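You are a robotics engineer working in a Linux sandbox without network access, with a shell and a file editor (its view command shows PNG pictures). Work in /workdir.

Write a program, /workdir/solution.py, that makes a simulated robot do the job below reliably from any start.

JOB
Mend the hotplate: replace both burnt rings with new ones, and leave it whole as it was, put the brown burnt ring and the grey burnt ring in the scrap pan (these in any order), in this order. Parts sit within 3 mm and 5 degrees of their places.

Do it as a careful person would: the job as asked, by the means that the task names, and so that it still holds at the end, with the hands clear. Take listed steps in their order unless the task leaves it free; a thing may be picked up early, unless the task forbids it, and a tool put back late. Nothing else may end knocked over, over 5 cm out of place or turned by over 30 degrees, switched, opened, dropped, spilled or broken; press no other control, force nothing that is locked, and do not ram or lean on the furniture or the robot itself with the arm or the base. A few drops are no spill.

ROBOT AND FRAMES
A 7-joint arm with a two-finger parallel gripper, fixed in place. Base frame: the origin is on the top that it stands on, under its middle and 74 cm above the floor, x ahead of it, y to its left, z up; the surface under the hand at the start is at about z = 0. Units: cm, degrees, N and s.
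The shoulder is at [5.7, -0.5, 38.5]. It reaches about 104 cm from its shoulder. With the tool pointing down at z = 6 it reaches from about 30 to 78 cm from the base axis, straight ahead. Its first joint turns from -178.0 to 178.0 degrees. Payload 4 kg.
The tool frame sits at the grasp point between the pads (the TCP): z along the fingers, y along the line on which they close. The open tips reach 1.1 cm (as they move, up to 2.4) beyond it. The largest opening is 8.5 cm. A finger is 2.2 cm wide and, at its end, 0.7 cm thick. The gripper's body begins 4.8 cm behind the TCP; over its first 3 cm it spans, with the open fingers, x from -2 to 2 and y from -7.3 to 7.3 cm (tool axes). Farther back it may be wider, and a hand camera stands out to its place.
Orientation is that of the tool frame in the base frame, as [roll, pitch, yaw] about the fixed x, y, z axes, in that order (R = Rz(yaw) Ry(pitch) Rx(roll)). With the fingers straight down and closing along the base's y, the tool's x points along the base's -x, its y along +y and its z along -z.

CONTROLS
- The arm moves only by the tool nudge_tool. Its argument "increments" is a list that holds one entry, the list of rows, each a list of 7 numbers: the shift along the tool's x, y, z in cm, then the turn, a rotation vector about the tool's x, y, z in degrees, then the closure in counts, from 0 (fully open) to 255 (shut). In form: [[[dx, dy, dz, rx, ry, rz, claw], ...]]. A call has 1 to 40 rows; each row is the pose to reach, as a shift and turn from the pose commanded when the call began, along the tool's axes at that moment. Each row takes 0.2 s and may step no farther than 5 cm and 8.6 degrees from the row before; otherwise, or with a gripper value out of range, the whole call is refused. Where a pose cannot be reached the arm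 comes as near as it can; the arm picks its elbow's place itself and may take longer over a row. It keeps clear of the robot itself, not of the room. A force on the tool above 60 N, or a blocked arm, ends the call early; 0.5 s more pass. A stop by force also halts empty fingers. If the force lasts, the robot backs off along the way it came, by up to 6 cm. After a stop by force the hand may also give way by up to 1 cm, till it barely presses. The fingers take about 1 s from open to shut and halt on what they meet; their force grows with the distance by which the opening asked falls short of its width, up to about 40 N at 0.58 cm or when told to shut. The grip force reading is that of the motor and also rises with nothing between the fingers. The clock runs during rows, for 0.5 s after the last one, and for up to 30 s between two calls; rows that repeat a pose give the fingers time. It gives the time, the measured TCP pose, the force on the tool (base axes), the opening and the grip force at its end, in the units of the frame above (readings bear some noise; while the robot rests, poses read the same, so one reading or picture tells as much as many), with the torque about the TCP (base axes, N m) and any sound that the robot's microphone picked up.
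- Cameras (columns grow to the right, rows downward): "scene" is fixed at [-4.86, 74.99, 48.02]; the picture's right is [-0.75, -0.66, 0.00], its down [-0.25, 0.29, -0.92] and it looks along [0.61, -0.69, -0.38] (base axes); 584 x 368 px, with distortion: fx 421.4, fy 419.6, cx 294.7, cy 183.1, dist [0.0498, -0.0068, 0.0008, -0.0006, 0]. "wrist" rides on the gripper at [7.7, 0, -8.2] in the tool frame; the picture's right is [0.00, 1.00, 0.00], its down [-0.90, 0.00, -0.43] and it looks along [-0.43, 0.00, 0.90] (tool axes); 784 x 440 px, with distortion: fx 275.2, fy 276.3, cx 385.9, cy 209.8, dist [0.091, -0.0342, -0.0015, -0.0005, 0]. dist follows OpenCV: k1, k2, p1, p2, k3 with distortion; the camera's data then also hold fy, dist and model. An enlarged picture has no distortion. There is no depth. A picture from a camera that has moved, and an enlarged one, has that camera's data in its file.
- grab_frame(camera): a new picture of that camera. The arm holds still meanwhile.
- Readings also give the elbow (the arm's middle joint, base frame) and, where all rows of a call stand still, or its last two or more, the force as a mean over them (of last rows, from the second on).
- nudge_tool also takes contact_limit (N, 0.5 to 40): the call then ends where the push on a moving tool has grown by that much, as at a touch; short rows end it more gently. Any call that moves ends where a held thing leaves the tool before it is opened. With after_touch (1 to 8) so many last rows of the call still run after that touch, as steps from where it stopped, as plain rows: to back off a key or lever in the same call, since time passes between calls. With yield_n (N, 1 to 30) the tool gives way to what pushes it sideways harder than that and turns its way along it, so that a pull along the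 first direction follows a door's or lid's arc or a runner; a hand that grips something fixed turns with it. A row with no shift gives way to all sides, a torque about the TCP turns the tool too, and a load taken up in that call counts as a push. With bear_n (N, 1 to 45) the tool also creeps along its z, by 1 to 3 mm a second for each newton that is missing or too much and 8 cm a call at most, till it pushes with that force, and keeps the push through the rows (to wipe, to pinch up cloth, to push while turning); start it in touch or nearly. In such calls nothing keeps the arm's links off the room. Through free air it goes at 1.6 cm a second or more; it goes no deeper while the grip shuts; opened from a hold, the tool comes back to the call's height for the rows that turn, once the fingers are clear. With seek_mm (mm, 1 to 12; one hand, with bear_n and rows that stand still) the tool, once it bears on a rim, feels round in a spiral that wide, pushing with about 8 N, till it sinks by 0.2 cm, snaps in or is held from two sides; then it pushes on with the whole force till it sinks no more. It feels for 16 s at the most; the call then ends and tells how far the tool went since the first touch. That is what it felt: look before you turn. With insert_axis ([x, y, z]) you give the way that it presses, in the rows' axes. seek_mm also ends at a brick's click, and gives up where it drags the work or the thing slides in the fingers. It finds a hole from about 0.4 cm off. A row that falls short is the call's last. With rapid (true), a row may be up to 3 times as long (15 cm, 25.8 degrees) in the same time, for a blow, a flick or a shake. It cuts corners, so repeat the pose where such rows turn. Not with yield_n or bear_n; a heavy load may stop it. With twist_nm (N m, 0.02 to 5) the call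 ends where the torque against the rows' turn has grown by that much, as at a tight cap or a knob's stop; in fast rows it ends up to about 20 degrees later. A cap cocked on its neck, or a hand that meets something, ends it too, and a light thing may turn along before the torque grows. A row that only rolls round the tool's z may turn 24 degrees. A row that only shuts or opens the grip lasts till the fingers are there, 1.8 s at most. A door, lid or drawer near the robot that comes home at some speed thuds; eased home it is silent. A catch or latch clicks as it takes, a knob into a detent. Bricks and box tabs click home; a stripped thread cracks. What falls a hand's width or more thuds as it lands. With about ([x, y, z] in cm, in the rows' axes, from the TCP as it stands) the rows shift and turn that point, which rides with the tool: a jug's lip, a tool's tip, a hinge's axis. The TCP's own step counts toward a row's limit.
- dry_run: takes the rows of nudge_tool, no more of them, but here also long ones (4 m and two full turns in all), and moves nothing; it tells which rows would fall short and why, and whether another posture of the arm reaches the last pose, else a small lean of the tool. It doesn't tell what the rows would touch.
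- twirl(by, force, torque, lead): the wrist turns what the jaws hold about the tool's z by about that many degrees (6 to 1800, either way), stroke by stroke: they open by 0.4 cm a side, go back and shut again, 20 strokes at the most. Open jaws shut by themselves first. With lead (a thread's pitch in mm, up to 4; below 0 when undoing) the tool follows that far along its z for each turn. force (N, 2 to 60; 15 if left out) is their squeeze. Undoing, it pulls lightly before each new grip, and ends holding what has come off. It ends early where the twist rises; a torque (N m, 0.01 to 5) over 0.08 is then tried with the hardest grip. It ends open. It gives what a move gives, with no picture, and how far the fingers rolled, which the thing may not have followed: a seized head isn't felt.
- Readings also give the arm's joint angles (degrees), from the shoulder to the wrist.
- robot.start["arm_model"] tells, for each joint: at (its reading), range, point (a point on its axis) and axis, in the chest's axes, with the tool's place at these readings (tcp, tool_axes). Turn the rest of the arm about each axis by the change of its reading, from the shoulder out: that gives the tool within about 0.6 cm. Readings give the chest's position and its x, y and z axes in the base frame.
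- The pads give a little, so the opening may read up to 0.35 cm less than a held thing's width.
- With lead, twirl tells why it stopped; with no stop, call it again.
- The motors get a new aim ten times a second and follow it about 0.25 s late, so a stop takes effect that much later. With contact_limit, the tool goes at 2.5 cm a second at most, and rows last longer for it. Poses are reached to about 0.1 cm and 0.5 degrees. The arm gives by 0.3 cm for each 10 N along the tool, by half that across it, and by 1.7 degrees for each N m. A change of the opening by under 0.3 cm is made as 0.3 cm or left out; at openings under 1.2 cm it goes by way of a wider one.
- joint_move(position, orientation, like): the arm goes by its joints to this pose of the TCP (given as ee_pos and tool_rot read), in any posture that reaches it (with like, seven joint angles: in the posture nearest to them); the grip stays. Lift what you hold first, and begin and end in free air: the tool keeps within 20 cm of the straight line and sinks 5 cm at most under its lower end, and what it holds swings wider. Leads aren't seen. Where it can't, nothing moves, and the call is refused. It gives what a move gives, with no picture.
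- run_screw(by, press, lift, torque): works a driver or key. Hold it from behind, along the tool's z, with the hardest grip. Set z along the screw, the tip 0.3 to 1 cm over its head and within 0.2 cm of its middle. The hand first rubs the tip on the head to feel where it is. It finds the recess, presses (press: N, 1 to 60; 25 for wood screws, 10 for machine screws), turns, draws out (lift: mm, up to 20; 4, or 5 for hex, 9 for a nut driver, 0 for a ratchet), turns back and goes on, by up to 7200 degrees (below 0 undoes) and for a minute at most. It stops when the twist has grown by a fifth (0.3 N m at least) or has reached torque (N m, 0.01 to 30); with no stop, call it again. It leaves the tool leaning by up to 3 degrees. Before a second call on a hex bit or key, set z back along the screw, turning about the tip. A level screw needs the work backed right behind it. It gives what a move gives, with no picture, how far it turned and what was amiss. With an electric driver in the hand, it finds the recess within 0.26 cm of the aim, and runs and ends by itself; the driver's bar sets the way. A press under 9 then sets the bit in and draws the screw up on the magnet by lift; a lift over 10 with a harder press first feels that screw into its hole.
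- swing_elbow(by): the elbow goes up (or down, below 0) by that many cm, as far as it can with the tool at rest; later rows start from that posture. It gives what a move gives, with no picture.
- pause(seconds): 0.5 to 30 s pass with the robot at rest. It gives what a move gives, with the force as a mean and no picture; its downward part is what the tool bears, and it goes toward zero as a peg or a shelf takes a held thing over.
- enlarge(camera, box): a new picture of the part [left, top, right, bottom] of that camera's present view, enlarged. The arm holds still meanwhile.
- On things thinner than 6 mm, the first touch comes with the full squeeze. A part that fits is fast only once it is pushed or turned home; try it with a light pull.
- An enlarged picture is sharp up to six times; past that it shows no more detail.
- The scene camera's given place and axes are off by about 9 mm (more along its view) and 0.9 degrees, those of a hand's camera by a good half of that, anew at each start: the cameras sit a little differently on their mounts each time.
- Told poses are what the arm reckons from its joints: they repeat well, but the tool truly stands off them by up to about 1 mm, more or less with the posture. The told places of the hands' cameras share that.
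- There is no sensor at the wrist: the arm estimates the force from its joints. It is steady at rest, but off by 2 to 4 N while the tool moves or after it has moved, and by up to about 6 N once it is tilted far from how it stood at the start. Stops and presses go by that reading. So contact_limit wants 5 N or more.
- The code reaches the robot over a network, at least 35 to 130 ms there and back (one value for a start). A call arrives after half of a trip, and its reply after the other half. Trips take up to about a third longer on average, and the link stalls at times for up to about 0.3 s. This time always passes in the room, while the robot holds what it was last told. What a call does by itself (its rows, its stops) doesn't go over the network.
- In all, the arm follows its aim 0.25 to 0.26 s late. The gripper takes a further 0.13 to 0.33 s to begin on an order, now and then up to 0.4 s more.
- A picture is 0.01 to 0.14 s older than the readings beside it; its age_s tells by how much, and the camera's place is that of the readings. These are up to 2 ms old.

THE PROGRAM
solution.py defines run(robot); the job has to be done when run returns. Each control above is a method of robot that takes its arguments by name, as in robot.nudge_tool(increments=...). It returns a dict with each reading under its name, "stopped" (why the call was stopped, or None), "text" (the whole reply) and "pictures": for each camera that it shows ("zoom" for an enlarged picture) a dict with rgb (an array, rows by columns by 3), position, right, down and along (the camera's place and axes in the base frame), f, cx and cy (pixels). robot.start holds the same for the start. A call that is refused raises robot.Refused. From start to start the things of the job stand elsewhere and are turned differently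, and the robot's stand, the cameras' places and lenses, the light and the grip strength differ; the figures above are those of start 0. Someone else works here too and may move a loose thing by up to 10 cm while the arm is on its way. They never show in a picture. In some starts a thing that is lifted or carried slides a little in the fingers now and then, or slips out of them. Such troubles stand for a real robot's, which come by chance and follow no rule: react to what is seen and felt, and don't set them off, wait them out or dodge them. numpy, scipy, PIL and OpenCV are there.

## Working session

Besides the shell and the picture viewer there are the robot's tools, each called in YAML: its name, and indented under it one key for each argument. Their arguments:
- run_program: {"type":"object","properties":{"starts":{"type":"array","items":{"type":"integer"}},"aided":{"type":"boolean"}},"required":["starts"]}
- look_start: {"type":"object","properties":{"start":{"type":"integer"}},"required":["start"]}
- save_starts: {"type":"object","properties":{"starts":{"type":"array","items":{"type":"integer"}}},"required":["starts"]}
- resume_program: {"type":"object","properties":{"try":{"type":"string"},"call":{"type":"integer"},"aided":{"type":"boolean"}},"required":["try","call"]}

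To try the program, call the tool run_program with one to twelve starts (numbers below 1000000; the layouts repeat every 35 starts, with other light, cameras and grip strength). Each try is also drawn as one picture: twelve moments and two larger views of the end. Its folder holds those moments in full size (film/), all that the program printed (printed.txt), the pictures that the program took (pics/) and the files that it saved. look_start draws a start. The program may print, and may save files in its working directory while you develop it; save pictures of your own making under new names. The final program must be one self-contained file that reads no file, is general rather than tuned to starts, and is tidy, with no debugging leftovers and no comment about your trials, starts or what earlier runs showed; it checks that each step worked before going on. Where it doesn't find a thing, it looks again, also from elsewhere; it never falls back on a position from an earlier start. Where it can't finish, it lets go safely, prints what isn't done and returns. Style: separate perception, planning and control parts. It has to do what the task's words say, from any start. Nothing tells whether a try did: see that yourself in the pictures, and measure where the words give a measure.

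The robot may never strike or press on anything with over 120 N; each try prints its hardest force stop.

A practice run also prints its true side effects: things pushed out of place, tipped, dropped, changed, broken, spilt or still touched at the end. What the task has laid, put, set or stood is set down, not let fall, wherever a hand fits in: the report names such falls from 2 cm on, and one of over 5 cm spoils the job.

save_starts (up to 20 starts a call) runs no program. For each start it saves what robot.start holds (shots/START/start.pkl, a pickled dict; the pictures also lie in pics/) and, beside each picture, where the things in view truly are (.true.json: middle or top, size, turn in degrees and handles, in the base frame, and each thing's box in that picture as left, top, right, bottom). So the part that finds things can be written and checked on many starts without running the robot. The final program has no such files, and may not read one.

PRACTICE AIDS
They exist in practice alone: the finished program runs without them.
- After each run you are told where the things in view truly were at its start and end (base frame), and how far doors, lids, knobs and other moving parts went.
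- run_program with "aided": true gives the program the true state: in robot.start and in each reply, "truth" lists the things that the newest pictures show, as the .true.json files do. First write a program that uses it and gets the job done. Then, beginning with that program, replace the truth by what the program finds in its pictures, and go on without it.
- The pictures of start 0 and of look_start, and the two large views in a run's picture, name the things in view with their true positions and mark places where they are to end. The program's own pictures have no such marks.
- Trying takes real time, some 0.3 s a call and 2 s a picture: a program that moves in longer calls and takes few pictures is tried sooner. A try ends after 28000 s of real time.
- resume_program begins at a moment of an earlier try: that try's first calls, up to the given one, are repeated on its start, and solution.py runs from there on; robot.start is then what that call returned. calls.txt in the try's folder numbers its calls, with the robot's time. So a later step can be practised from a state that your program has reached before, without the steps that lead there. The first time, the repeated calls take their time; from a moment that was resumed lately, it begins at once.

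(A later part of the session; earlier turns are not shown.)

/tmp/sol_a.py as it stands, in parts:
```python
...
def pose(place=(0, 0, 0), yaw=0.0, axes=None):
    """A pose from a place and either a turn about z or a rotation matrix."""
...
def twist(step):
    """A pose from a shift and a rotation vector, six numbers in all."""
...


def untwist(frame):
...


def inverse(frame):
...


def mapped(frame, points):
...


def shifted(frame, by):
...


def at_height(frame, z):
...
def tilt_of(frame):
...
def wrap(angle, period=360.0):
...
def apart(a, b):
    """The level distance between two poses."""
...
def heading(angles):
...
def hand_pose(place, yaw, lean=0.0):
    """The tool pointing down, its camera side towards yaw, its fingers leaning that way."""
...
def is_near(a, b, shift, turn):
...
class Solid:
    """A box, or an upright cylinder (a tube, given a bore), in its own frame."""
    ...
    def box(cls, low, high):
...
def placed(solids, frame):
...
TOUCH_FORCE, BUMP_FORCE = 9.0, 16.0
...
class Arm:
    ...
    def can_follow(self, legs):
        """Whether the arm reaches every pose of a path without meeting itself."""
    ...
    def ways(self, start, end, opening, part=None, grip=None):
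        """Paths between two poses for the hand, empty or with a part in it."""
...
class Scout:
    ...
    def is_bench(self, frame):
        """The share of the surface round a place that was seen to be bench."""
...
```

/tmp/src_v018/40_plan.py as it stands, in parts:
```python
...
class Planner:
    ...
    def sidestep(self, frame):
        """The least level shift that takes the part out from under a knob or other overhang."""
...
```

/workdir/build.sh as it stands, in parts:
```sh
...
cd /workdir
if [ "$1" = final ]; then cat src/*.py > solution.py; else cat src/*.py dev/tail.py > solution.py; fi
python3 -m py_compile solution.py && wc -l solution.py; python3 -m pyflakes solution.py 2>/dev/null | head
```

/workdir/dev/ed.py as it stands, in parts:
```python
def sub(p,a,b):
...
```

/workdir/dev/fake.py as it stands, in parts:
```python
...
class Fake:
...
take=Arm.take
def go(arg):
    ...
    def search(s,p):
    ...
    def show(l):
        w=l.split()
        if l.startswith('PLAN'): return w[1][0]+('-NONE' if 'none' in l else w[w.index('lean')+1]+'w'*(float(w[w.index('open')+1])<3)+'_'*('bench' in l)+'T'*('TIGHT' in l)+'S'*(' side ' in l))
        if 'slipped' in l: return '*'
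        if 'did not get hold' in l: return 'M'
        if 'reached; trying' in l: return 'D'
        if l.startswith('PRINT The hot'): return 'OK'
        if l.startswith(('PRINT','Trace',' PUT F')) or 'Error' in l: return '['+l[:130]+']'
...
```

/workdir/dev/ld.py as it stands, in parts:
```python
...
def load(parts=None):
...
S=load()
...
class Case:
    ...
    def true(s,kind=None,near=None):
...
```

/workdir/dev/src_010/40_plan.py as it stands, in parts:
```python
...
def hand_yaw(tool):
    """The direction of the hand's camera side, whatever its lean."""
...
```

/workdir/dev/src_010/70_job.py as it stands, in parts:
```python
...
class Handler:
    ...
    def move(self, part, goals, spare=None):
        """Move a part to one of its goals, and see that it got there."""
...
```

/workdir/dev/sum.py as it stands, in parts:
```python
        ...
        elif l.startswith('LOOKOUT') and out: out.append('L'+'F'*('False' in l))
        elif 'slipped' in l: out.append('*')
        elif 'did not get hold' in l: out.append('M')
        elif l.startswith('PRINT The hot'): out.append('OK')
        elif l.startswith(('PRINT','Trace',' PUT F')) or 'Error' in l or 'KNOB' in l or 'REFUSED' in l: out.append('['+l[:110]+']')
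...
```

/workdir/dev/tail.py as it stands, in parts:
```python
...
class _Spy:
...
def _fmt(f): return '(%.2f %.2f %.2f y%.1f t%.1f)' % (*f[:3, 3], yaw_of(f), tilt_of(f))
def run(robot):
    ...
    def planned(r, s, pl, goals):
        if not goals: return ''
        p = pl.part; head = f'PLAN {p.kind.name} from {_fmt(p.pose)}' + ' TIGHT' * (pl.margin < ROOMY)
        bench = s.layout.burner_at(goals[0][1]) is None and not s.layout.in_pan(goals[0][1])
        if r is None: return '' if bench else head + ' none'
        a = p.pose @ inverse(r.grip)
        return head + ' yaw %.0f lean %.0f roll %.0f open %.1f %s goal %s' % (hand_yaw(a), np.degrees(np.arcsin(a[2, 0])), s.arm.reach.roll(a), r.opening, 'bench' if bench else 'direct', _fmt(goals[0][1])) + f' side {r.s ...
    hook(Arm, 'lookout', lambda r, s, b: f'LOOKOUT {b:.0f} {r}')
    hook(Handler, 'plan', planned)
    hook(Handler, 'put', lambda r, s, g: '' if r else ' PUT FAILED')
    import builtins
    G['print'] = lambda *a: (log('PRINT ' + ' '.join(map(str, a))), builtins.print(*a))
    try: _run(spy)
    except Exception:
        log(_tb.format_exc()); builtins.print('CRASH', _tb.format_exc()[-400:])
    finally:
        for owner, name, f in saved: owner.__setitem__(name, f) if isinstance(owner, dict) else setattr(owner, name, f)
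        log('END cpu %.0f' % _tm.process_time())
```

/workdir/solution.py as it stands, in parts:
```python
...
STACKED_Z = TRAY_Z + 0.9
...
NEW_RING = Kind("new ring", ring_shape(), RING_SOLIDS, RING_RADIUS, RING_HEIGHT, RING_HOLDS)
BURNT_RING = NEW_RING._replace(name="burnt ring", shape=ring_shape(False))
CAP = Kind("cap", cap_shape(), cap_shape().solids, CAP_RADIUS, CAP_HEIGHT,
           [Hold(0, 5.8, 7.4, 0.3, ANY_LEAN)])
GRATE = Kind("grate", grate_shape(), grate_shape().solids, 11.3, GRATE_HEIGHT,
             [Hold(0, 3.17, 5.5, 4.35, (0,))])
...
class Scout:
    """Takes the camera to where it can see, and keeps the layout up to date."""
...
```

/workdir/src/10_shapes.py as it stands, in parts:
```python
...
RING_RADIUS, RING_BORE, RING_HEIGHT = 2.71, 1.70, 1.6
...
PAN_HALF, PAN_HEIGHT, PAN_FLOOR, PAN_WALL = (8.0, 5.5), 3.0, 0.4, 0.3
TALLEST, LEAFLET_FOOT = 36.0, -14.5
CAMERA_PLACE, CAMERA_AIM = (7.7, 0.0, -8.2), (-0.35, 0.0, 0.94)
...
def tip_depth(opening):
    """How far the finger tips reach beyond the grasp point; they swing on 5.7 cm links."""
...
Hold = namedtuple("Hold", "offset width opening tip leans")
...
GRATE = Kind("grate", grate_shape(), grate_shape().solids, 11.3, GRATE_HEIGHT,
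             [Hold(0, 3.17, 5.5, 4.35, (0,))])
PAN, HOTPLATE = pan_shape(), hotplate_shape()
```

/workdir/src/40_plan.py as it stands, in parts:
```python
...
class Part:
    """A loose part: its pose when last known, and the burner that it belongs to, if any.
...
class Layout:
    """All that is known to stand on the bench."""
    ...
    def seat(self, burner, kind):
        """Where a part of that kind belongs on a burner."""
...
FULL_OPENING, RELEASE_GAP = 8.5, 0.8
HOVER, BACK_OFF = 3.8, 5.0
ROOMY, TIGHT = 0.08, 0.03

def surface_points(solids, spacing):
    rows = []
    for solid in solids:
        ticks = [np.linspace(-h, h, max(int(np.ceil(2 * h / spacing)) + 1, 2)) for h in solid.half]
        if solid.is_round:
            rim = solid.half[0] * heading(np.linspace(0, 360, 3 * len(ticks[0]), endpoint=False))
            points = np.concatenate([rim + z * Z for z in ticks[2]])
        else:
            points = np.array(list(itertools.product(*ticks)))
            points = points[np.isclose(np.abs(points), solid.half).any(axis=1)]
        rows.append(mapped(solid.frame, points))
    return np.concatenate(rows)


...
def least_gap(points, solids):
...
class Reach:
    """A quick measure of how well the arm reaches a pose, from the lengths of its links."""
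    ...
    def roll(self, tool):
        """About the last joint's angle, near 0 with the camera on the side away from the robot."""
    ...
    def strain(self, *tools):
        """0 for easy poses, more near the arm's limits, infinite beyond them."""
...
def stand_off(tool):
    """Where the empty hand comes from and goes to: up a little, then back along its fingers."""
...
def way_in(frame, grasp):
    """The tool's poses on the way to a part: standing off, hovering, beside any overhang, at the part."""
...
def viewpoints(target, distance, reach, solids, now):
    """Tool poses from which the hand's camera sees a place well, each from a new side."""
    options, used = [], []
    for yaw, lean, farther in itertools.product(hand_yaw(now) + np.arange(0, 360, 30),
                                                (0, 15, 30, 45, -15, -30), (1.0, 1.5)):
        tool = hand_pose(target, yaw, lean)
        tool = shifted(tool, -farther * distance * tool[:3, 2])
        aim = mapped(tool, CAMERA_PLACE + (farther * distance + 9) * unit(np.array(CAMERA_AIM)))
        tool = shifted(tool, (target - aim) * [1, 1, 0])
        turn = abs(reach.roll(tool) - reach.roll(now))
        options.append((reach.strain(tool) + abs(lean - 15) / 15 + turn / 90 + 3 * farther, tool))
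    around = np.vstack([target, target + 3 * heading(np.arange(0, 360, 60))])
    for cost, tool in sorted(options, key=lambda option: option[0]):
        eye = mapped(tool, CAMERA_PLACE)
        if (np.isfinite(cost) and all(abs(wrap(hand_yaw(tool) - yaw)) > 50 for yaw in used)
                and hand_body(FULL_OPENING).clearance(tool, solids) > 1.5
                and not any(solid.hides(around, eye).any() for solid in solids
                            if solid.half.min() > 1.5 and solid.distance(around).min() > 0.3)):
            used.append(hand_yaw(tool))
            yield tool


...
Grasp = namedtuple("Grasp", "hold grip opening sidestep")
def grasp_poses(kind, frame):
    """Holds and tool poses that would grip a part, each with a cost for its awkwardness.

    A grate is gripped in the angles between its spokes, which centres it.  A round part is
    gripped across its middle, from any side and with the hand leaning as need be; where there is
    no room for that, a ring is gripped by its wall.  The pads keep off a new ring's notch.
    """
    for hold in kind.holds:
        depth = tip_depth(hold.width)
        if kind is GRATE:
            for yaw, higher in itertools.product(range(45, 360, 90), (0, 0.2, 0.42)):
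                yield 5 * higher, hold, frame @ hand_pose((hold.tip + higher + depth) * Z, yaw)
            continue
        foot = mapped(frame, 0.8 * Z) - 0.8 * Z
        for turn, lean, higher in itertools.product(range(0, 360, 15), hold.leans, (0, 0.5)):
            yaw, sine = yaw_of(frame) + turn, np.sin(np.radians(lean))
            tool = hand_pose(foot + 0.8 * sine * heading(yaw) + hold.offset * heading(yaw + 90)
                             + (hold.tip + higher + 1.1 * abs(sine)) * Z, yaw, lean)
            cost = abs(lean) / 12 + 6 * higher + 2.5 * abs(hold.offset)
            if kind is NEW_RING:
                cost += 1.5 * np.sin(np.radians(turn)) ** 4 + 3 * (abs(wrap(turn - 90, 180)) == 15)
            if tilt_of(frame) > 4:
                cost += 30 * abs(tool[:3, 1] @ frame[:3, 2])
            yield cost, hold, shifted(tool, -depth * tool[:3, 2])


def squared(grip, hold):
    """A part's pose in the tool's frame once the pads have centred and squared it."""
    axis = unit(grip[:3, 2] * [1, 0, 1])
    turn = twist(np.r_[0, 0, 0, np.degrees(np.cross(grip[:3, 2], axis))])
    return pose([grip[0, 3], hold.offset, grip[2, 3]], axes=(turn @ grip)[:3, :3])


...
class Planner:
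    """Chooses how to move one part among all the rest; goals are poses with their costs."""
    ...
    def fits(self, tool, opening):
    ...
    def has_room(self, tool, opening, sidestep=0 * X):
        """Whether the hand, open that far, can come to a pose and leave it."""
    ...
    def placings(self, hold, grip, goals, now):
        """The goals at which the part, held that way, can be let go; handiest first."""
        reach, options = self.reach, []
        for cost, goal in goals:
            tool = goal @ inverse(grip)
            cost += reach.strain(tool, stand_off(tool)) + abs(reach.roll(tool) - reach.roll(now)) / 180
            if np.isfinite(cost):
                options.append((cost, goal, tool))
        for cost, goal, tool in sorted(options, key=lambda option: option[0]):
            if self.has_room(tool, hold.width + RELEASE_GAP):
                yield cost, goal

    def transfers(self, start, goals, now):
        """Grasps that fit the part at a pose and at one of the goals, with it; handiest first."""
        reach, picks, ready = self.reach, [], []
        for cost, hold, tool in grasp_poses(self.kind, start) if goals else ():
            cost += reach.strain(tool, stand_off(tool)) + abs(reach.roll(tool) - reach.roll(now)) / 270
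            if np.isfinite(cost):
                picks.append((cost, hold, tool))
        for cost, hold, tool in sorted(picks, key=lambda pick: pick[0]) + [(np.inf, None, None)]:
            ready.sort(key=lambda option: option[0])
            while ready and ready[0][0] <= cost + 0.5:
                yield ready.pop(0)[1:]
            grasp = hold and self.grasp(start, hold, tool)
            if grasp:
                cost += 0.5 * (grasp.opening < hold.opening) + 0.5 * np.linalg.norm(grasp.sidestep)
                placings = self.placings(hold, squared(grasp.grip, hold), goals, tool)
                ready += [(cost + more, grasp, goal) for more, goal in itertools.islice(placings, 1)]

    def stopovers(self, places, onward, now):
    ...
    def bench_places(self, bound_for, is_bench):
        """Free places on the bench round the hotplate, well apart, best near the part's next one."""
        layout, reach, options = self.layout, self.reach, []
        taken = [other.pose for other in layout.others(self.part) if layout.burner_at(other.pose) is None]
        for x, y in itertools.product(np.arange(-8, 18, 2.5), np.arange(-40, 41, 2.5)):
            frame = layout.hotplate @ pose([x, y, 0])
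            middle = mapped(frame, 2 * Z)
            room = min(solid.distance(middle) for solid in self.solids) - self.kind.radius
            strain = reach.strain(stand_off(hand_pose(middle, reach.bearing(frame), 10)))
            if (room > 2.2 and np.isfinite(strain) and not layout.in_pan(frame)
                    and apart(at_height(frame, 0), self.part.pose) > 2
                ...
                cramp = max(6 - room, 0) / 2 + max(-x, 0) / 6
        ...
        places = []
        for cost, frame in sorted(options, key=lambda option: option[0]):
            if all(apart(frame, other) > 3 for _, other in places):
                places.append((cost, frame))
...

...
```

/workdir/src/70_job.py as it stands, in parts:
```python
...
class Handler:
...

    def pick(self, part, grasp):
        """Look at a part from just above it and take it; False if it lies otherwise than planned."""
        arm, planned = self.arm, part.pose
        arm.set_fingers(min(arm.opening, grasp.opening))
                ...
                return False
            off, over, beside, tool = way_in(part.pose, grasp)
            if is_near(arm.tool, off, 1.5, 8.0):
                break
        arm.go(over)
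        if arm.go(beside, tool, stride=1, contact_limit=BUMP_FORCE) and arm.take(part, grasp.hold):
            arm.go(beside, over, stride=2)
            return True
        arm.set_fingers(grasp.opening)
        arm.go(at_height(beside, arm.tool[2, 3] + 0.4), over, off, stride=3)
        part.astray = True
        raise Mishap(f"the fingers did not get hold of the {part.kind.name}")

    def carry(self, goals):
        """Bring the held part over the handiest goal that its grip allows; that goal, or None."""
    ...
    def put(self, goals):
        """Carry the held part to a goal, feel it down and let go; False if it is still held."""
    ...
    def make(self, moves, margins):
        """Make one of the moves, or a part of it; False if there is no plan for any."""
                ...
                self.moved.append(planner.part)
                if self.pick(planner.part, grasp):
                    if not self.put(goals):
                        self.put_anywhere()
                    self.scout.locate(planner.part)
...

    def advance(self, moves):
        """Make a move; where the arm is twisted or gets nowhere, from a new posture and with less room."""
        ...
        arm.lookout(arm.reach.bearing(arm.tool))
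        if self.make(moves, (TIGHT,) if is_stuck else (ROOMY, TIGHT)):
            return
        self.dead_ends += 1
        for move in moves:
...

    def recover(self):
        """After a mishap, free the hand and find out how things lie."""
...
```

View /workdir/runs/019_start50/film.png

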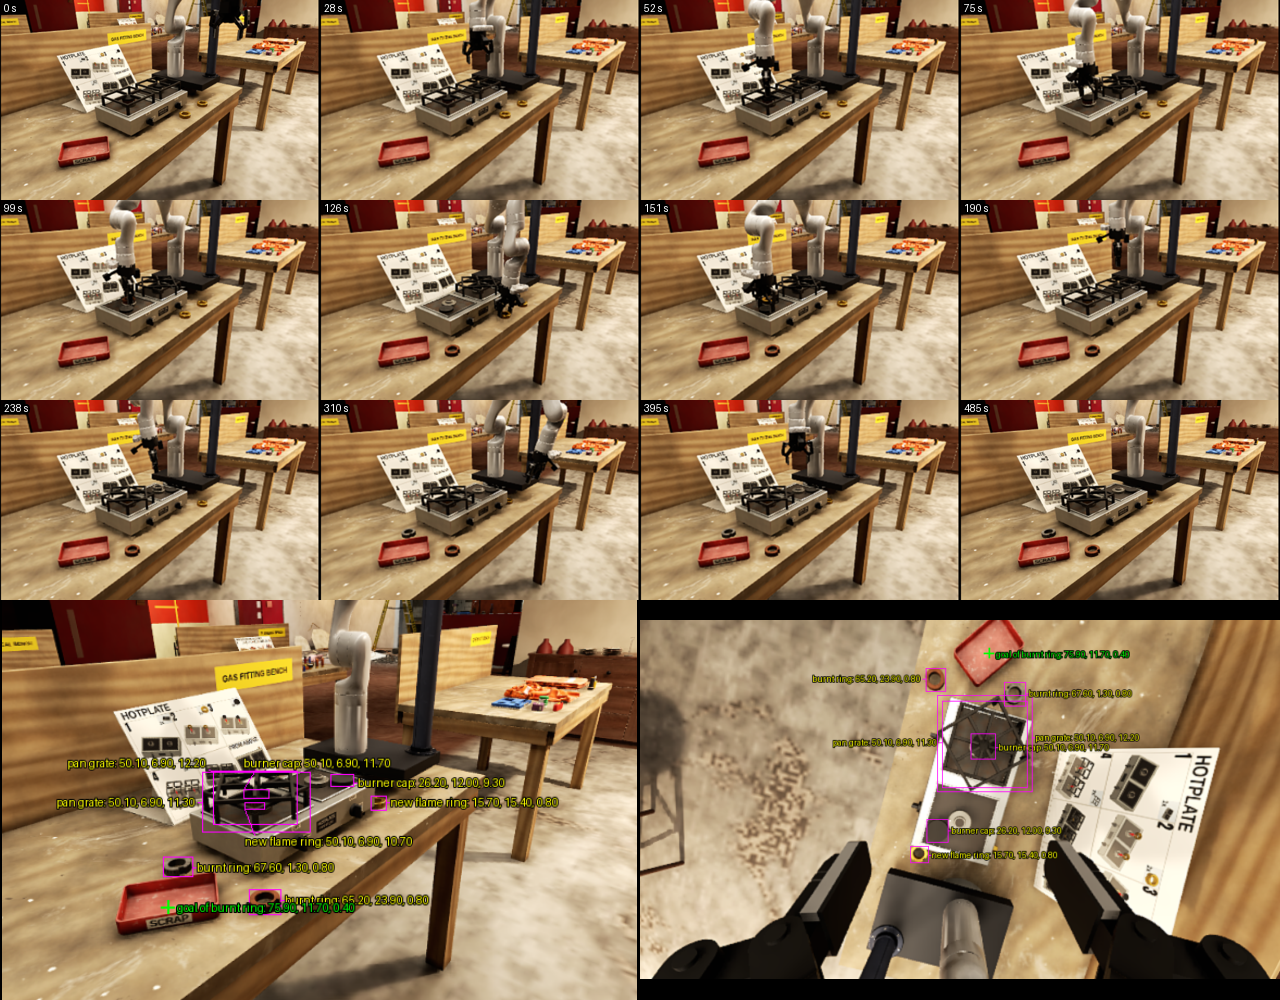

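```bash
cd /workdir; python3 - <<'E'
import sys; sys.path.insert(0,'dev')
from ed import sub
sub('src/40_plan.py','''def squared(grip, hold):''','''def hook_poses(frame):
    """Tool poses that have a corner of the shut fingers in a ring's bore, each with a cost."""
    tips = np.array(list(itertools.product((-1.1, 1.1), (-0.9, 0.9), [tip_depth(0.0)])))
    for yaw, side, lean in itertools.product(range(0, 360, 15), range(0, 360, 45), (10, 25, 40, 55)):
        tool = twist([0, 0, 0, *(lean * heading(yaw + side))]) @ hand_pose(0 * Z, yaw)
        points = mapped(tool, surface_points([Solid.box(tips[0] - 2 * Z, tips[-1])], 0.2))
        sunk = points[points[:, 2] < points[:, 2].min() + HOOK_DEPTH]
        middle = (sunk.min(axis=0) + sunk.max(axis=0)) / 2
        yield lean / 12, shifted(tool, frame[:3, 3] + (RING_HEIGHT - HOOK_DEPTH / 2) * Z - middle)


def way_to_hook(frame, hook):
    """The tool's poses for drawing a ring aside: in over its wall, down into its bore, and back."""
    off, over, _, tool = way_in(frame, hook)
    end, rise = shifted(tool, hook.sidestep), (HOOK_DEPTH + 0.6) * Z
    return off, over, shifted(end, rise), shifted(tool, rise), tool, end


def squared(grip, hold):''')
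sub('src/40_plan.py','HOVER, BACK_OFF = 3.8, 5.0','HOVER, BACK_OFF, HOOK_DEPTH = 3.8, 5.0, 1.0')
sub('src/40_plan.py','''    def transfers(self, start, goals, now):
        """Grasps that fit the part at a pose and at one of the goals, with it; handiest first."""
        reach, picks, ready = self.reach, [], []
        for cost, hold, tool in grasp_poses(self.kind, start) if goals else ():
            cost += reach.strain(tool, stand_off(tool)) + abs(reach.roll(tool) - reach.roll(now)) / 270
            if np.isfinite(cost):
                picks.append((cost, hold, tool))
        for cost, hold, tool in sorted(picks, key=lambda pick: pick[0]) + [(np.inf, None, None)]:
            ready.sort(key=lambda option: option[0])
            while ready and ready[0][0] <= cost + 0.5:
                yield ready.pop(0)[1:]
            grasp = hold and self.grasp(start, hold, tool)
            if grasp:
                cost += 0.5 * (grasp.opening < hold.opening) + 0.5 * np.linalg.norm(grasp.sidestep)
                placings = self.placings(hold, squared(grasp.grip, hold), goals, tool)
                ready += [(cost + more, grasp, goal) for more, goal in itertools.islice(placings, 1)]
''','''    def in_reach(self, options, now):
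        """Of the options, which begin with a cost and end with a tool pose, the reachable; handiest first."""
        reach = self.reach
        return cheapest((cost + reach.strain(tool, stand_off(tool))
                         + abs(reach.roll(tool) - reach.roll(now)) / 240, *rest, tool)
                        for cost, *rest, tool in options)

    def transfers(self, start, goals, now):
        """Grasps that fit the part at a pose and at one of the goals, with it; handiest first."""
        ready = []
        for cost, hold, tool in self.in_reach(grasp_poses(self.kind, start), now) if goals else ():
            while ready and ready[0][0] <= cost + 0.5:
                yield ready.pop(0)[1:]
            grasp = self.grasp(start, hold, tool)
            if grasp is not None:
                cost += 0.5 * (grasp.opening < hold.opening) + 0.5 * np.linalg.norm(grasp.sidestep)
                placings = self.placings(hold, squared(grasp.grip, hold), goals, tool)
                ready = cheapest(ready + [(cost + more, grasp, goal)
                                          for more, goal in itertools.islice(placings, 1)])
        yield from (option[1:] for option in ready)

    def hooks(self, now, is_bench):
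        """Ways to draw a ring along the bench with the shut fingers, to where it can be gripped."""
        start, shifts = self.part.pose, []
        rim = surface_points(placed(self.kind.solids, shifted(start, 0.2 * Z)), 0.8)
        for length, angle in itertools.product((4, 7, 10, 13, 16), range(0, 360, 15)):
            shift = length * heading(angle)
            end = shifted(start, shift)
            if (mapped(inverse(self.layout.hotplate), end[:3, 3])[0] < BENCH_FRONT and least_gap(
                    np.vstack([rim + t * shift for t in np.linspace(0.2, 1, 9)]), self.solids) > 0.2):
                shifts.append((length / 4 + 4 * (1 - is_bench(end)), shift))
        tools = [tool for _, tool in self.in_reach(hook_poses(start), now) if self.fits(tool, 0.0)]
        for _, shift in cheapest(shifts):
            hooks = (hook for hook in (Grasp(None, inverse(tool) @ start, 0.0, shift) for tool in tools)
                     if self.can_draw(hook))
            hooks, end = list(itertools.islice(hooks, 3)), shifted(start, shift)
            if hooks and any(cost < 7 and self.has_room(tool, hold.opening)
                             for cost, hold, tool in self.in_reach(grasp_poses(self.kind, end), now)):
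                yield from hooks

    def can_draw(self, hook):
        way = way_to_hook(self.part.pose, hook)
        return np.isfinite(self.reach.strain(*way)) and all(
            self.fits(shifted(a, t * (b - a)[:3, 3]), 0.0)
            for t in (0, 0.5, 0.25, 0.75) for a, b in zip(way, way[1:] + way[1:2]))
''')
sub('src/40_plan.py','''        reach, options = self.reach, []
        for cost, goal in goals:
            tool = goal @ inverse(grip)
            cost += reach.strain(tool, stand_off(tool)) + abs(reach.roll(tool) - reach.roll(now)) / 180
            if np.isfinite(cost):
                options.append((cost, goal, tool))
        for cost, goal, tool in sorted(options, key=lambda option: option[0]):
            if self.has_room(tool, hold.width + RELEASE_GAP):
''','''        options = ((cost, goal, goal @ inverse(grip)) for cost, goal in goals)
        for cost, goal, tool in self.in_reach(options, now):
            if self.has_room(tool, hold.width + RELEASE_GAP):
''')
sub('src/40_plan.py','''def surface_points(solids, spacing):''','''def cheapest(options):
    """The options, each of which begins with its cost, by rising cost; without the impossible ones."""
    return sorted((option for option in options if np.isfinite(option[0])), key=lambda option: option[0])


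def surface_points(solids, spacing):''')
sub('src/40_plan.py','''    for cost, tool in sorted(options, key=lambda option: option[0]):
        eye = mapped(tool, CAMERA_PLACE)
        if (np.isfinite(cost) and all(abs(wrap(hand_yaw(tool) - yaw)) > 50 for yaw in used)
''','''    for _, tool in cheapest(options):
        eye = mapped(tool, CAMERA_PLACE)
        if (all(abs(wrap(hand_yaw(tool) - yaw)) > 50 for yaw in used)
''')
sub('src/40_plan.py','''        for cost, frame in sorted(options, key=lambda option: option[0]):
            if all(apart(frame, other) > 3''','''        for cost, frame in cheapest(options):
            if all(apart(frame, other) > 3''')
sub('src/40_plan.py','np.arange(-8, 18, 2.5)','np.arange(-8, BENCH_FRONT, 2.5)')
sub('src/10_shapes.py','TALLEST, LEAFLET_FOOT = 36.0, -14.5','TALLEST, LEAFLET_FOOT, BENCH_FRONT = 36.0, -14.5, 18.5')
sub('src/70_job.py','''    def pick(self, part, grasp):
        """Look at a part from just above it and take it; False if it lies otherwise than planned."""
        arm, planned''','''    def approach(self, part, grasp):
        """Stand off a part and look at it; False if it lies otherwise than planned."""
        arm, planned''')
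sub('src/70_job.py','''            off, over, beside, tool = way_in(part.pose, grasp)
            if is_near(arm.tool, off, 1.5, 8.0):
                break
        arm.go(over)
        if arm.go(beside, tool, stride=1, contact_limit=BUMP_FORCE) and arm.take(part, grasp.hold):
            arm.go(beside, over, stride=2)
            return True
''','''            if is_near(arm.tool, way_in(part.pose, grasp)[0], 1.5, 8.0):
                break
        return True

    def pick(self, part, grasp):
        arm, (off, over, beside, tool) = self.arm, way_in(part.pose, grasp)
        arm.go(over)
        if arm.go(beside, tool, stride=1, contact_limit=BUMP_FORCE) and arm.take(part, grasp.hold):
            arm.go(beside, over, stride=2)
            return
''')
sub('src/70_job.py','''                if self.pick(planner.part, grasp):
                    if not self.put(goals):
''','''                if self.approach(planner.part, grasp):
                    self.pick(planner.part, grasp)
                    if not self.put(goals):
''')
sub('src/70_job.py','''    def advance(self, moves):''','''    def draw_out(self, part):
        """Draw a ring out of a spot where it cannot be gripped; False if there is no plan for that."""
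        arm, planner = self.arm, Planner(self.layout, self.arm.reach, part, TIGHT)
        if part.kind.radius != RING_RADIUS or part.pose[2, 3] > 0 or tilt_of(part.pose) > 0:
            return False
        for hook in itertools.islice(planner.hooks(arm.tool, self.scout.is_bench), 30):
            off, *way = way_to_hook(part.pose, hook)
            if any(arm.can_follow(legs + [[tool] for tool in way])
                   for legs in itertools.islice(arm.ways(arm.tool, off, hook.opening), 3)):
                if self.approach(part, hook):
                    off, over, *way = way_to_hook(part.pose, hook)
                    arm.go(over)
                    if arm.go(*way, stride=1, contact_limit=BUMP_FORCE):
                        part.pose = shifted(part.pose, hook.sidestep)
                    arm.go(at_height(arm.tool, way[0][2, 3]), way[0], over, off, stride=2)
                    self.scout.search(part)
                return True
        return False

    def advance(self, moves):''')
sub('src/70_job.py','''        if self.make(moves, (TIGHT,) if is_stuck else (ROOMY, TIGHT)):
            return
''','''        if (self.make(moves, (TIGHT,) if is_stuck else (ROOMY, TIGHT))
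                or any(self.draw_out(move.part) for move in moves)):
            return
''')
sub('dev/tail.py',"    hook(Handler, 'plan', planned)\n","    hook(Handler, 'plan', planned)\n    hook(Handler, 'draw_out', lambda r, s, p: f'DRAWN {r} {_fmt(p.pose)}')\n    hook(Handler, 'approach', None, lambda s, p, g: '' if g.hold else f'HOOK {g.sidestep.round(1)} tool {untwist(p.pose @ inverse(g.grip)).round(1)} z {(p.pose @ inverse(g.grip))[:3, 2].round(2)}')\n")
sub('dev/fake.py',"        if 'slipped' in l: return '*'\n","        if 'slipped' in l: return '*'\n        if l.startswith('DRAWN'): return 'H'+w[1][0]\n")
sub('dev/sum.py',"        elif 'slipped' in l: out.append('*')\n","        elif 'slipped' in l: out.append('*')\n        elif l.startswith('DRAWN'): out.append('H'+w[1][0])\n")
E
./build.sh; wc -l /tmp/mc3.txt; grep -v " OK$" /tmp/mc3.txt | cut -c1-200
cat > dev/hk.py <<'E'
"""Hook planning for a ring at base x y in a layout."""
import sys,json,pickle,time; sys.path.insert(0,'/workdir/dev')
from ld import *
def layout(n):
    th={}
    for c in('scene','wrist'):
        for t in json.load(open(f'/workdir/shots/{n}/pics/000_{c}.true.json'))['things']: th[(t['name'],tuple(t.get('centre',t.get('top'))))]=t
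    T=lambda name:[t for t in th.values() if t['name']==name]
    g=T('pan grate'); L=S.Layout(); L.hotplate=S.pose([*np.mean([t['centre'][:2] for t in g],axis=0),0],g[0]['yaw']-90)
    p=T('scrap'); L.pan=S.pose([*p[0]['top'][:2],0],p[0]['yaw']) if p else L.hotplate@S.pose([10,-35,0],90)
    L.parts=[S.Part(S.GRATE,L.seat(0,S.GRATE),0)]
    return L,S.Reach(pickle.load(open(f'/workdir/shots/{n}/start.pkl','rb'))),[S.pose([*t['centre'][:2],0],t['yaw']-90) for t in T('new flame ring')]
if __name__=='__main__':
  for a in sys.argv[1:]:
    n,x,y=map(float,a.split(',')); L,R,_=layout(int(n)); p=S.Part(S.NEW_RING,S.pose([x,y,0],-122)); L.parts.append(p)
    t=time.time(); P=S.Planner(L,R,p,S.TIGHT); now=S.hand_pose([35,15,46],20,20)
    print(a,'near',R.near,'hand',R.hand)
    for h in S.itertools.islice(P.hooks(now,lambda f:1.),4):
        T=p.pose@S.inverse(h.grip); print('  ',h.sidestep.round(1),'yaw %.0f roll %.0f'%(S.hand_yaw(T),R.roll(T)),'z',T[:3,2].round(2),'%.1fs'%(time.time()-t))
    print('   %.1fs'%(time.time()-t))
E
python3 dev/hk.py 15,15.7,15.4 15,8.57,20.33 9,14.53,7.11
```

```text
2251 solution.py
46 /tmp/mc3.txt
10:2 cpu 6 t 293 g0 c0 b0_ n-10 c0 g0 g0 * g0 c-10 b-10_ n-10 c-10 g0 * g-NONE g-NONE g-NONE g-NONE D g-NONE g-NONE g-NONE g-NONE D g-NONE g-NONE g-NONE g-NONE [PRINT Stopped because the grate cannot 
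15,15.7,15.4 near 24.327223005367347 hand 30.950006462034867
   [0. 4. 0.] yaw 165 roll 77 z [-0.21 -0.79 -0.57] 1.4s
   [0. 4. 0.] yaw 180 roll 83 z [-0.   -0.82 -0.57] 1.4s
   [1.8 6.8 0. ] yaw 165 roll 77 z [-0.21 -0.79 -0.57] 1.8s
   [1.8 6.8 0. ] yaw 180 roll 83 z [-0.   -0.82 -0.57] 1.8s
   1.8s
15,8.57,20.33 near 24.327223005367347 hand 30.950006462034867
   [3.9 1.  0. ] yaw 180 roll 74 z [-0.   -0.64 -0.77] 1.0s
   [3.9 1.  0. ] yaw 0 roll -106 z [-0.   -0.64 -0.77] 1.0s
   [3.9 1.  0. ] yaw 150 roll 60 z [-0.41 -0.71 -0.57] 1.0s
   [3.5 2.  0. ] yaw 75 roll -24 z [-0.17 -0.62 -0.77] 1.1s
   1.1s
9,14.53,7.11 near 24.326023359271208 hand 30.95000646203486
   [4. 0. 0.] yaw 105 roll 61 z [-0.62 -0.17 -0.77] 1.2s
   [4. 0. 0.] yaw 113 roll 100 z [-0.56  0.32 -0.77] 1.2s
   [4. 0. 0.] yaw -105 roll -128 z [-0.62  0.17 -0.77] 1.2s
   [3.9 1.  0. ] yaw 105 roll 61 z [-0.62 -0.17 -0.77] 1.4s
   1.4s
```

```bash
cd /workdir; grep -E "^PLAN|PRINT|LOOK" /tmp/fake_10:2.txt | tail -18 | head -8 | cut -c1-200
```

```text
PLAN grate from (23.37 14.55 8.50 y89.4 t0.0) none
PLAN grate from (23.37 14.55 8.50 y89.4 t0.0) TIGHT none
LOOKOUT 50 True
PLAN grate from (23.37 14.55 8.50 y89.4 t0.0) none
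PLAN grate from (23.37 14.55 8.50 y89.4 t0.0) TIGHT none
PRINT the grate cannot be reached; trying again
PLAN grate from (23.37 14.55 8.50 y89.4 t0.0) none
PLAN grate from (23.37 14.55 8.50 y89.4 t0.0) TIGHT none
```

run_program:
  starts: [50]
  aided: true

```text
start 50: the program ran to its end; ended at 526 s after 359 calls; force stops 0; side effects: none; picture: runs/020_start50/film.png
truly, at the start (base frame, cm): new flame ring middle [30.2, 23.2, 0.8], turned -48.0 degrees; burner cap middle [50.0, 7.0, 11.7], turned 180.0 degrees; pan grate middle [50.0, 7.0, 11.3], turned 180.0 degrees; new flame ring middle [14.0, 23.3, 0.8], turned -32.0 degrees; burner cap middle [30.0, 7.0, 11.7], turned 180.0 degrees; pan grate middle [30.0, 7.0, 11.3], turned 180.0 degrees; burnt ring middle [50.0, 7.0, 10.7], turned 180.0 degrees; burnt ring middle [30.0, 7.0, 10.7], turned 180.0 degrees; scrap top [75.9, 11.7, 0.4], turned 144.0 degrees; salvaged hotplate right knob middle [30.0, 19.1, 4.5], turned to 0.0 degrees (shut 0.0, open 90.0); salvaged hotplate left knob middle [50.0, 19.1, 4.5], turned to -0.0 degrees (shut 0.0, open 90.0)
truly, at the end (base frame, cm): new flame ring middle [50.0, 6.9, 10.7], turned 179.0 degrees; burner cap middle [50.0, 6.8, 11.7], turned 179.0 degrees; pan grate middle [50.1, 6.9, 11.3], turned 180.0 degrees; new flame ring middle [30.0, 6.9, 10.7], turned 180.0 degrees; burner cap middle [30.0, 6.9, 11.7], turned -180.0 degrees; pan grate middle [30.0, 7.0, 11.3], turned 180.0 degrees; burnt ring middle [73.1, 13.8, 1.2], turned 144.0 degrees; burnt ring middle [78.5, 9.9, 1.2], turned 84.0 degrees; scrap top [75.9, 11.7, 0.4], turned 144.0 degrees; scrap pan middle [75.9, 11.7, 1.5], turned 144.0 degrees; salvaged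 hotplate left knob middle [50.0, 19.1, 4.5], turned to 0.0 degrees (shut 0.0, open 90.0)
truly, parts that move: salvaged hotplate right knob turns from 0 (shut) to 90 (open) degrees: 0 at the start, 0 to 0 on the way, 0 at the end; salvaged hotplate left knob turns from 0 (shut) to 90 (open) degrees: -0 at the start, -0 to -0 on the way, 0 at the end
the burnt ring slipped out of the fingers; trying again
The hotplate is mended and both burnt rings are in the scrap pan.
```

```bash
cd /workdir; python3 dev/sum.py 020 | cut -c1-250; wc -l /tmp/mc3.txt; grep -v " OK$" /tmp/mc3.txt | cut -c1-200; ps aux | grep -c "dev/fake"; grep -n -A22 "did not get hold" runs/019_start50/log.txt | cut -c1-200 | head -40; sed -n '200,225p' runs/019_start50/calls.txt | cut -c1-120; grep HOTPLATE runs/019_start50/log.txt; cat build.sh
```

```text
020_start50 g0 c0 b0_ n-10S c0 {GRIP#121} g0 g0 c-20 b-10_ n-NONE n-20_ n-NONE n-30_ {GRIP#213 e0.3,0.1,0.2,-0.2} n-10 c-20 g0 {GRIP#264} b10 * {#303 found} b10 b0 OK
103 /tmp/mc3.txt
10:2 cpu 6 t 293 g0 c0 b0_ n-10 c0 g0 g0 * g0 c-10 b-10_ n-10 c-10 g0 * g-NONE g-NONE g-NONE g-NONE D g-NONE g-NONE g-NONE g-NONE D g-NONE g-NONE g-NONE g-NONE [PRINT Stopped because the grate cannot 
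2
235:PRINT the fingers did not get hold of the new ring; trying again
236-  #198 n6 t299 14.09 26.39 18.73 | -179.9 29.9 89.1 F 1 1 -1 w7.07 q 63 40 -23 109 18 65 -8  
237-  #199 n1 t301 14.09 26.39 18.71 | -179.9 29.9 89.1 F 1 1 -1 w8.51 q 63 40 -23 109 18 65 -8  
238- SEARCH new ring from (14.06 23.24 0.00 y-121.2 t0.0)
239-  #201 n20 t305 17.00 23.17 15.18 | -179.9 -14.9 179.0 F -1 0 1 w8.51 q 11 45 -58 132 44 36 78  
240-   TRUE#202 new flame ring [15.7, 15.4, 0.8] y-33.0 t0
241-  #204 n19 t310 14.15 28.01 15.18 | 180.0 14.9 89.0 F 0 0 -0 w8.51 q 63 36 -20 120 20 43 -8  
242- FOUND#205 new ring (15.78 15.30 0.00 y-122.8 t0.0) err(0.08 -0.10 0.00 y0.2) true[15.7, 15.4, 0.8] t0 [5.8s]
243-  #207 n17 t320 47.32 5.28 23.54 | 179.8 -15.0 29.2 F 2 0 -1 w8.51 q -10 21 -16 120 -1 25 26  
244-  #210 n14 t323 47.24 8.54 23.46 | -179.8 -15.0 -31.3 F -0 0 0 w8.51 q 37 23 23 118 4 30 -52  
245-  #213 n9 t326 30.06 6.90 23.96 | 179.9 -0.1 -31.1 F 0 0 0 w8.51 q 31 8 17 135 -4 37 -42  
246-  #216 n24 t332 29.95 3.66 23.45 | 180.0 -15.1 88.5 F 0 -0 -1 w8.51 q -5 10 6 138 -26 38 122  
247- INSPECTED burnt ring(65.18 23.76 0.00 y104.9 t0.0) cap(50.10 6.80 10.90 y89.9 t0.0) grate(50.13 6.79 8.50 y90.0 t0.0) burnt ring(67.64 1.23 0.00 y74.9 t0.0) cap(26.29 11.89 8.50 y44.9 t0.0) grate
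248-PLAN new ring from (15.78 15.30 0.00 y-122.8 t0.0) none
249-PLAN new ring from (15.78 15.30 0.00 y-122.8 t0.0) TIGHT none
250-  #219 n20 t346 39.45 -7.22 46.01 | 180.0 -19.7 -10.4 F 1 -0 0 w8.51 q -16 -10 -3 109 -2 62 4  
251-  #220 j0 t347 39.38 -7.30 46.00 | 180.0 -19.7 -10.3 F 0 0 0 w8.51 q -16 -10 -2 109 -2 62 4  
252-LOOKOUT -10 True
253-PLAN new ring from (15.78 15.30 0.00 y-122.8 t0.0) none
254-PLAN new ring from (15.78 15.30 0.00 y-122.8 t0.0) TIGHT none
255-PRINT the new ring cannot be reached; trying again
256-  #222 n7 t358 39.27 -7.30 53.98 | 180.0 -19.9 -10.3 F 1 2 0 w8.51 q -13 -11 0 95 -1 76 3  
257- SEARCH new ring from (15.78 15.30 0.00 y-122.8 t0.0)
200 300.7 s dry_run
201 305.3 s nudge_tool
202 305.4 s enlarge
203 305.5 s dry_run
204 309.9 s nudge_tool
205 309.9 s enlarge
206 315.8 s dry_run
207 319.8 s nudge_tool
208 319.8 s enlarge
209 319.9 s dry_run
210 323.3 s nudge_tool
211 323.4 s enlarge
212 324.1 s dry_run
213 326.4 s nudge_tool
214 326.5 s enlarge
215 326.6 s dry_run
216 332.0 s nudge_tool
217 332.1 s enlarge
218 341.6 s dry_run
219 346.2 s nudge_tool
220 347.0 s joint_move
221 356.5 s dry_run
222 358.5 s nudge_tool
223 358.6 s dry_run
224 363.4 s nudge_tool
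225 363.5 s enlarge
HOTPLATE True guess (40.00 7.33 0.00 y90.0 t0.0) -> (40.06 6.88 0.00 y89.9 t0.0) mount [-0.25 -0.05  0.46 -0.01  0.59  0.32] [2.1s]
#!/bin/bash
cd /workdir
if [ "$1" = final ]; then cat src/*.py > solution.py; else cat src/*.py dev/tail.py > solution.py; fi
python3 -m py_compile solution.py && wc -l solution.py; python3 -m pyflakes solution.py 2>/dev/null | head
```

```bash
cd /workdir; cat > dev/res50.py <<'E'


import pickle as _pk
_plain = run
def run(robot):
    old = _pk.load(open('/workdir/shots/15/start.pkl', 'rb'))
    pics = robot.grab_frame(camera='wrist')['pictures']
    robot.start = {**robot.start, 'arm_model': old['arm_model'], 'chest position': old['chest position'], 'pictures': pics, 'stopped': None}
    def hot(s):
        L = s.layout; L.hotplate = pose([40.06, 6.88, 0], 89.9); s.cameras.mount = twist([-0.25, -0.05, 0.46, -0.01, 0.59, 0.32])
        L.parts = [Part(BURNT_RING, pose([65.18, 23.76, 0]), 0), Part(CAP, L.seat(0, CAP), 0), Part(GRATE, L.seat(0, GRATE), 0),
                   Part(BURNT_RING, pose([67.64, 1.23, 0]), 1), Part(CAP, pose([26.29, 11.89, 8.5], 45), 1), Part(GRATE, at_height(L.seat(0, GRATE), STACKED_Z) @ pose(yaw=-45), 1),
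                   Part(NEW_RING, L.seat(0, NEW_RING)), Part(NEW_RING, pose([15.78, 15.30, 0], -122.8))]
        L.pan = pose([75.9, 11.7, 0], 144)
    Scout.find_hotplate = hot; Scout.find_loose_things = lambda s: None; Scout.is_bench = lambda s, f: 1.0
    _plain(robot)
E
cat src/*.py dev/res50.py dev/tail.py > solution.py; python3 -m py_compile solution.py; ls runs/019_start50
```

```text
calls.txt
cases.txt
film
film.png
log.txt
pics
printed.txt
solution.py
```

resume_program:
  try: "019_start50"
  call: 216
  aided: true

```text
start 50: the program ran to its end; ended at 604 s after 169 calls; force stops 0; side effects: none; picture: runs/021_start50/film.png
truly, at the start (base frame, cm): new flame ring middle [30.2, 23.2, 0.8], turned -48.0 degrees; burner cap middle [50.0, 7.0, 11.7], turned 180.0 degrees; pan grate middle [50.0, 7.0, 11.3], turned 180.0 degrees; new flame ring middle [14.0, 23.3, 0.8], turned -32.0 degrees; burner cap middle [30.0, 7.0, 11.7], turned 180.0 degrees; pan grate middle [30.0, 7.0, 11.3], turned 180.0 degrees; burnt ring middle [50.0, 7.0, 10.7], turned 180.0 degrees; burnt ring middle [30.0, 7.0, 10.7], turned 180.0 degrees; scrap top [75.9, 11.7, 0.4], turned 144.0 degrees; salvaged hotplate right knob middle [30.0, 19.1, 4.5], turned to 0.0 degrees (shut 0.0, open 90.0); salvaged hotplate left knob middle [50.0, 19.1, 4.5], turned to -0.0 degrees (shut 0.0, open 90.0)
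truly, at the end (base frame, cm): new flame ring middle [50.1, 6.9, 10.7], turned 180.0 degrees; burner cap middle [50.1, 6.9, 11.7], turned 180.0 degrees; pan grate middle [50.1, 6.9, 11.3], turned -180.0 degrees; new flame ring middle [30.0, 7.0, 10.7], turned -180.0 degrees; burner cap middle [29.9, 6.9, 11.7], turned -180.0 degrees; pan grate middle [30.1, 6.9, 11.3], turned -90.0 degrees; burnt ring middle [73.6, 13.4, 1.2], turned 159.0 degrees; burnt ring middle [78.6, 9.9, 1.2], turned 98.0 degrees; scrap top [75.9, 11.7, 0.4], turned 144.0 degrees; scrap pan middle [75.9, 11.7, 1.5], turned 144.0 degrees; salvaged hotplate left knob middle [50.0, 19.1, 4.5], turned to 0.0 degrees (shut 0.0, open 90.0)
truly, parts that move: salvaged hotplate right knob turns from 0 (shut) to 90 (open) degrees: 0 at the start, 0 to 0 on the way, 0 at the end; salvaged hotplate left knob turns from 0 (shut) to 90 (open) degrees: -0 at the start, -0 to -0 on the way, 0 at the end
the grate slipped out of the fingers; trying again
The hotplate is mended and both burnt rings are in the scrap pan.
```

```bash
cd /workdir; ./build.sh; python3 dev/sum.py 021 | cut -c1-250; grep -B3 -A22 "^HOOK" runs/021_start50/log.txt | cut -c1-210; grep -E "grate" runs/021_start50/log.txt | grep -v INSPECTED | cut -c1-170
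```

```text
2251 solution.py
021_start50 n-NONE n-NONE L n-NONE n-NONE {#25 found} HT n-20 {GRIP#38} c-20 g0 * {#80 found} g6 b10 b0 OK
LOOKOUT -10 True
PLAN new ring from (15.78 15.30 0.00 y-122.8 t0.0) none
PLAN new ring from (15.78 15.30 0.00 y-122.8 t0.0) TIGHT none
HOOK [1.8 6.8 0. ] tool [  16.1   16.4    2.7  -20.1 -152.5   79.4] z [-0.21 -0.79 -0.57]
  #6 n1 t359 39.37 -7.27 45.97 | -179.9 -19.9 -10.6 F 1 1 -1 w0.0 q -16 -10 -2 109 -2 61 4  
  #8 n25 t364 24.73 17.28 19.68 | -140.2 -5.2 113.3 F 1 -0 1 w0.0 q 26 42 -7 107 -6 70 86  
  #9 n11 t367 18.84 27.19 9.38 | -125.2 -0.1 165.0 F -0 1 -2 w0.0 q 63 69 -12 81 13 87 85  
     fit (15.81 15.61 0.10 y-122.8 t0.8) s0.98 v1.00
     fit (15.84 15.43 0.00 y-122.8 t0.0) s0.97 v1.00
     fit (15.84 15.43 0.00 y-123.6 t0.0) s0.99 v1.00
     fit (15.84 15.43 0.00 y-123.6 t0.0) s0.99 v1.00
 SEE#10 new ring True (15.84 15.43 0.00 y-123.6 t0.0) err(0.14 0.03 0.00 y-0.6) true[15.7, 15.4, 0.8] t0
  #11 n5 t369 18.08 23.21 6.60 | -125.2 -0.1 164.4 F 1 1 -1 w0.0 q 61 70 -12 88 14 78 84  
  #12 n37 t377 17.91 23.12 2.91 | -124.6 0.4 164.1 F -0 -1 5 w0.0 q 62 75 -11 86 14 77 83  
  #13 n16 t381 19.18 27.31 9.17 | -125.2 -0.1 164.1 F 1 1 -1 w0.0 q 61 70 -13 80 14 87 84  
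 SEARCH new ring from (17.65 22.19 0.00 y-123.6 t0.0)
  #15 n13 t384 20.50 21.42 15.19 | 180.0 -14.6 164.2 F 0 0 1 w0.0 q 17 34 -32 134 10 24 109  
   TRUE#16 new flame ring [17.5, 22.0, 0.8] y-32.0 t0
  #18 n14 t388 19.70 24.26 15.09 | 179.6 -15.1 -135.5 F 1 0 -0 w0.0 q 28 41 -40 122 29 44 136  
  #21 n14 t396 20.08 21.49 20.07 | 180.0 -15.1 164.3 F -1 -0 -1 w0.0 q 12 26 -38 131 4 35 113  
  #24 n14 t400 19.42 23.97 20.02 | 179.9 -15.0 -135.5 F 0 -0 -0 w0.0 q 24 35 -46 120 24 51 139  
 FOUND#25 new ring (17.55 21.86 0.00 y-122.5 t0.0) err(0.05 -0.14 0.00 y-0.5) true[17.5, 22.0, 0.8] t0 [11.1s]
DRAWN True (17.55 21.86 0.00 y-122.5 t0.0) [13.4s]
PLAN new ring from (17.55 21.86 0.00 y-122.5 t0.0) yaw 88 lean -20 roll -2 open 7.0 direct goal (30.06 6.90 9.90 y89.9 t0.0)
  #28 n27 t413 17.70 24.01 11.03 | 180.0 20.2 87.5 F 1 1 -1 w0.0 q 79 41 12 122 -3 36 21  
  #29 n1 t415 17.70 24.01 11.04 | 180.0 20.1 87.6 F 1 1 -1 w7.04 q 79 41 12 122 -3 36 21  
   TRUE#1 pan grate [50.1, 6.9, 11.3] y-180.0 t0
   TRUE#1 pan grate [50.1, 6.9, 12.2] y-135.0 t0
PLAN grate from (50.06 6.86 9.40 y44.9 t0.0) yaw -0 lean 0 roll -29 open 5.5 direct goal (30.06 6.90 8.50 y89.9 t0.0)
 SEE#65 grate True (50.15 6.81 9.40 y44.9 t0.0) err(0.05 -0.09 -0.05 y-0.1) true[50.1, 6.9, 12.2] t0
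PRINT the grate slipped out of the fingers; trying again
 SEARCH grate from (36.43 6.94 15.66 y75.6 t0.2)
   TRUE#77 pan grate [41.6, 7.0, 12.4] y-116.0 t7
 FOUND#80 grate (41.97 6.73 9.66 y63.6 t7.6) err(0.03 -0.15 -0.01 y-0.4) true[41.6, 7.0, 12.4] t7 [8.9s]
PLAN grate from (41.97 6.75 9.66 y63.7 t7.6) yaw 18 lean 6 roll -17 open 5.5 direct goal (30.06 6.90 8.50 y89.9 t0.0)
 SEE#97 grate True (41.99 6.77 9.66 y63.6 t7.4) err(0.05 -0.11 -0.02 y-0.4) true[41.6, 7.0, 12.4] t7
 GRIP#104 grate change [ 0.  0. -0. -0. -0. -0.] err(-0.02 -0.01 -0.01 y0.3) true[30.1, 6.8, 15.1] t0
   TRUE#109 pan grate [30.1, 6.9, 11.3] y-90.0 t0
 SEE#109 grate True (30.14 6.86 8.50 y89.9 t0.0) err(0.04 -0.04 -0.05 y-0.1) true[30.1, 6.9, 11.3] t0
```

```bash
cd /workdir; python3 - <<'E'
import sys; sys.path.insert(0,'dev')
from ed import sub
sub('src/70_job.py','''                    self.scout.search(part)
                return True
''','''                    part.astray = True
                    self.recover()
                return True
''')
sub('src/40_plan.py','''            for yaw, higher in itertools.product(range(45, 360, 90), (0, 0.2, 0.42)):
                yield 5 * higher, hold, frame @ hand_pose((hold.tip + higher + depth) * Z, yaw)
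''','''            for yaw, lean, higher in itertools.product(range(45, 360, 90), hold.leans, (0, 0.2, 0.42)):
                tool = frame @ hand_pose((hold.tip + higher) * Z, yaw, lean)
                yield 5 * higher + 1.5 * abs(lean), hold, shifted(tool, -depth * tool[:3, 2])
''')
sub('src/10_shapes.py','[Hold(0, 3.17, 5.5, 4.35, (0,))])','[Hold(0, 3.17, 5.5, 4.35, (0, 6, -6))])')
E
./build.sh; python3 dev/fake.py 10:2 15:2 9:3 | cut -c1-200; wc -l /tmp/mc3.txt; grep -v " OK$" /tmp/mc3.txt | cut -c1-200
cat > dev/lean.py <<'E'


GRATE.holds[0] = GRATE.holds[0]._replace(leans=(6, -6))
E
cat src/*.py dev/lean.py dev/tail.py > solution.py
```

```text
2253 solution.py
10:2 cpu 6 t 341 g0 c0 b0_ n-10 c0 g0 g0 * g0 c-10 b-10_ n-10 c-10 g0 * g-6 b10 M b20 b0 OK
15:2 cpu 10 t 317 g0 c0 b0_ n-10S M n-10 c0 g0 g0 c-20 b-10_ * n-20S c-20 g0 b10 b-10 OK
9:3 cpu 10 t 336 g0 c0 b10_ * n0 M n-20 c0 g0 g0 c0 b-10_ n-10 c0 g0 b30 b10 * b20 OK
140 /tmp/mc3.txt
10:2 cpu 6 t 293 g0 c0 b0_ n-10 c0 g0 g0 * g0 c-10 b-10_ n-10 c-10 g0 * g-NONE g-NONE g-NONE g-NONE D g-NONE g-NONE g-NONE g-NONE D g-NONE g-NONE g-NONE g-NONE [PRINT Stopped because the grate cannot 
13:4 cpu 160 t 365 g0 * g0 * g0 c0 b10_ * n-10 c0 g0 g0 c0 b20_ n0 c0 g0 b38 M b-NONE b38 b-NONE b-NONE b-NONE b-NONE D b-NONE b-NONE b-NONE b-NONE D b-NONE b-NONE b-NONE b-NONE [PRINT Stopped because
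```

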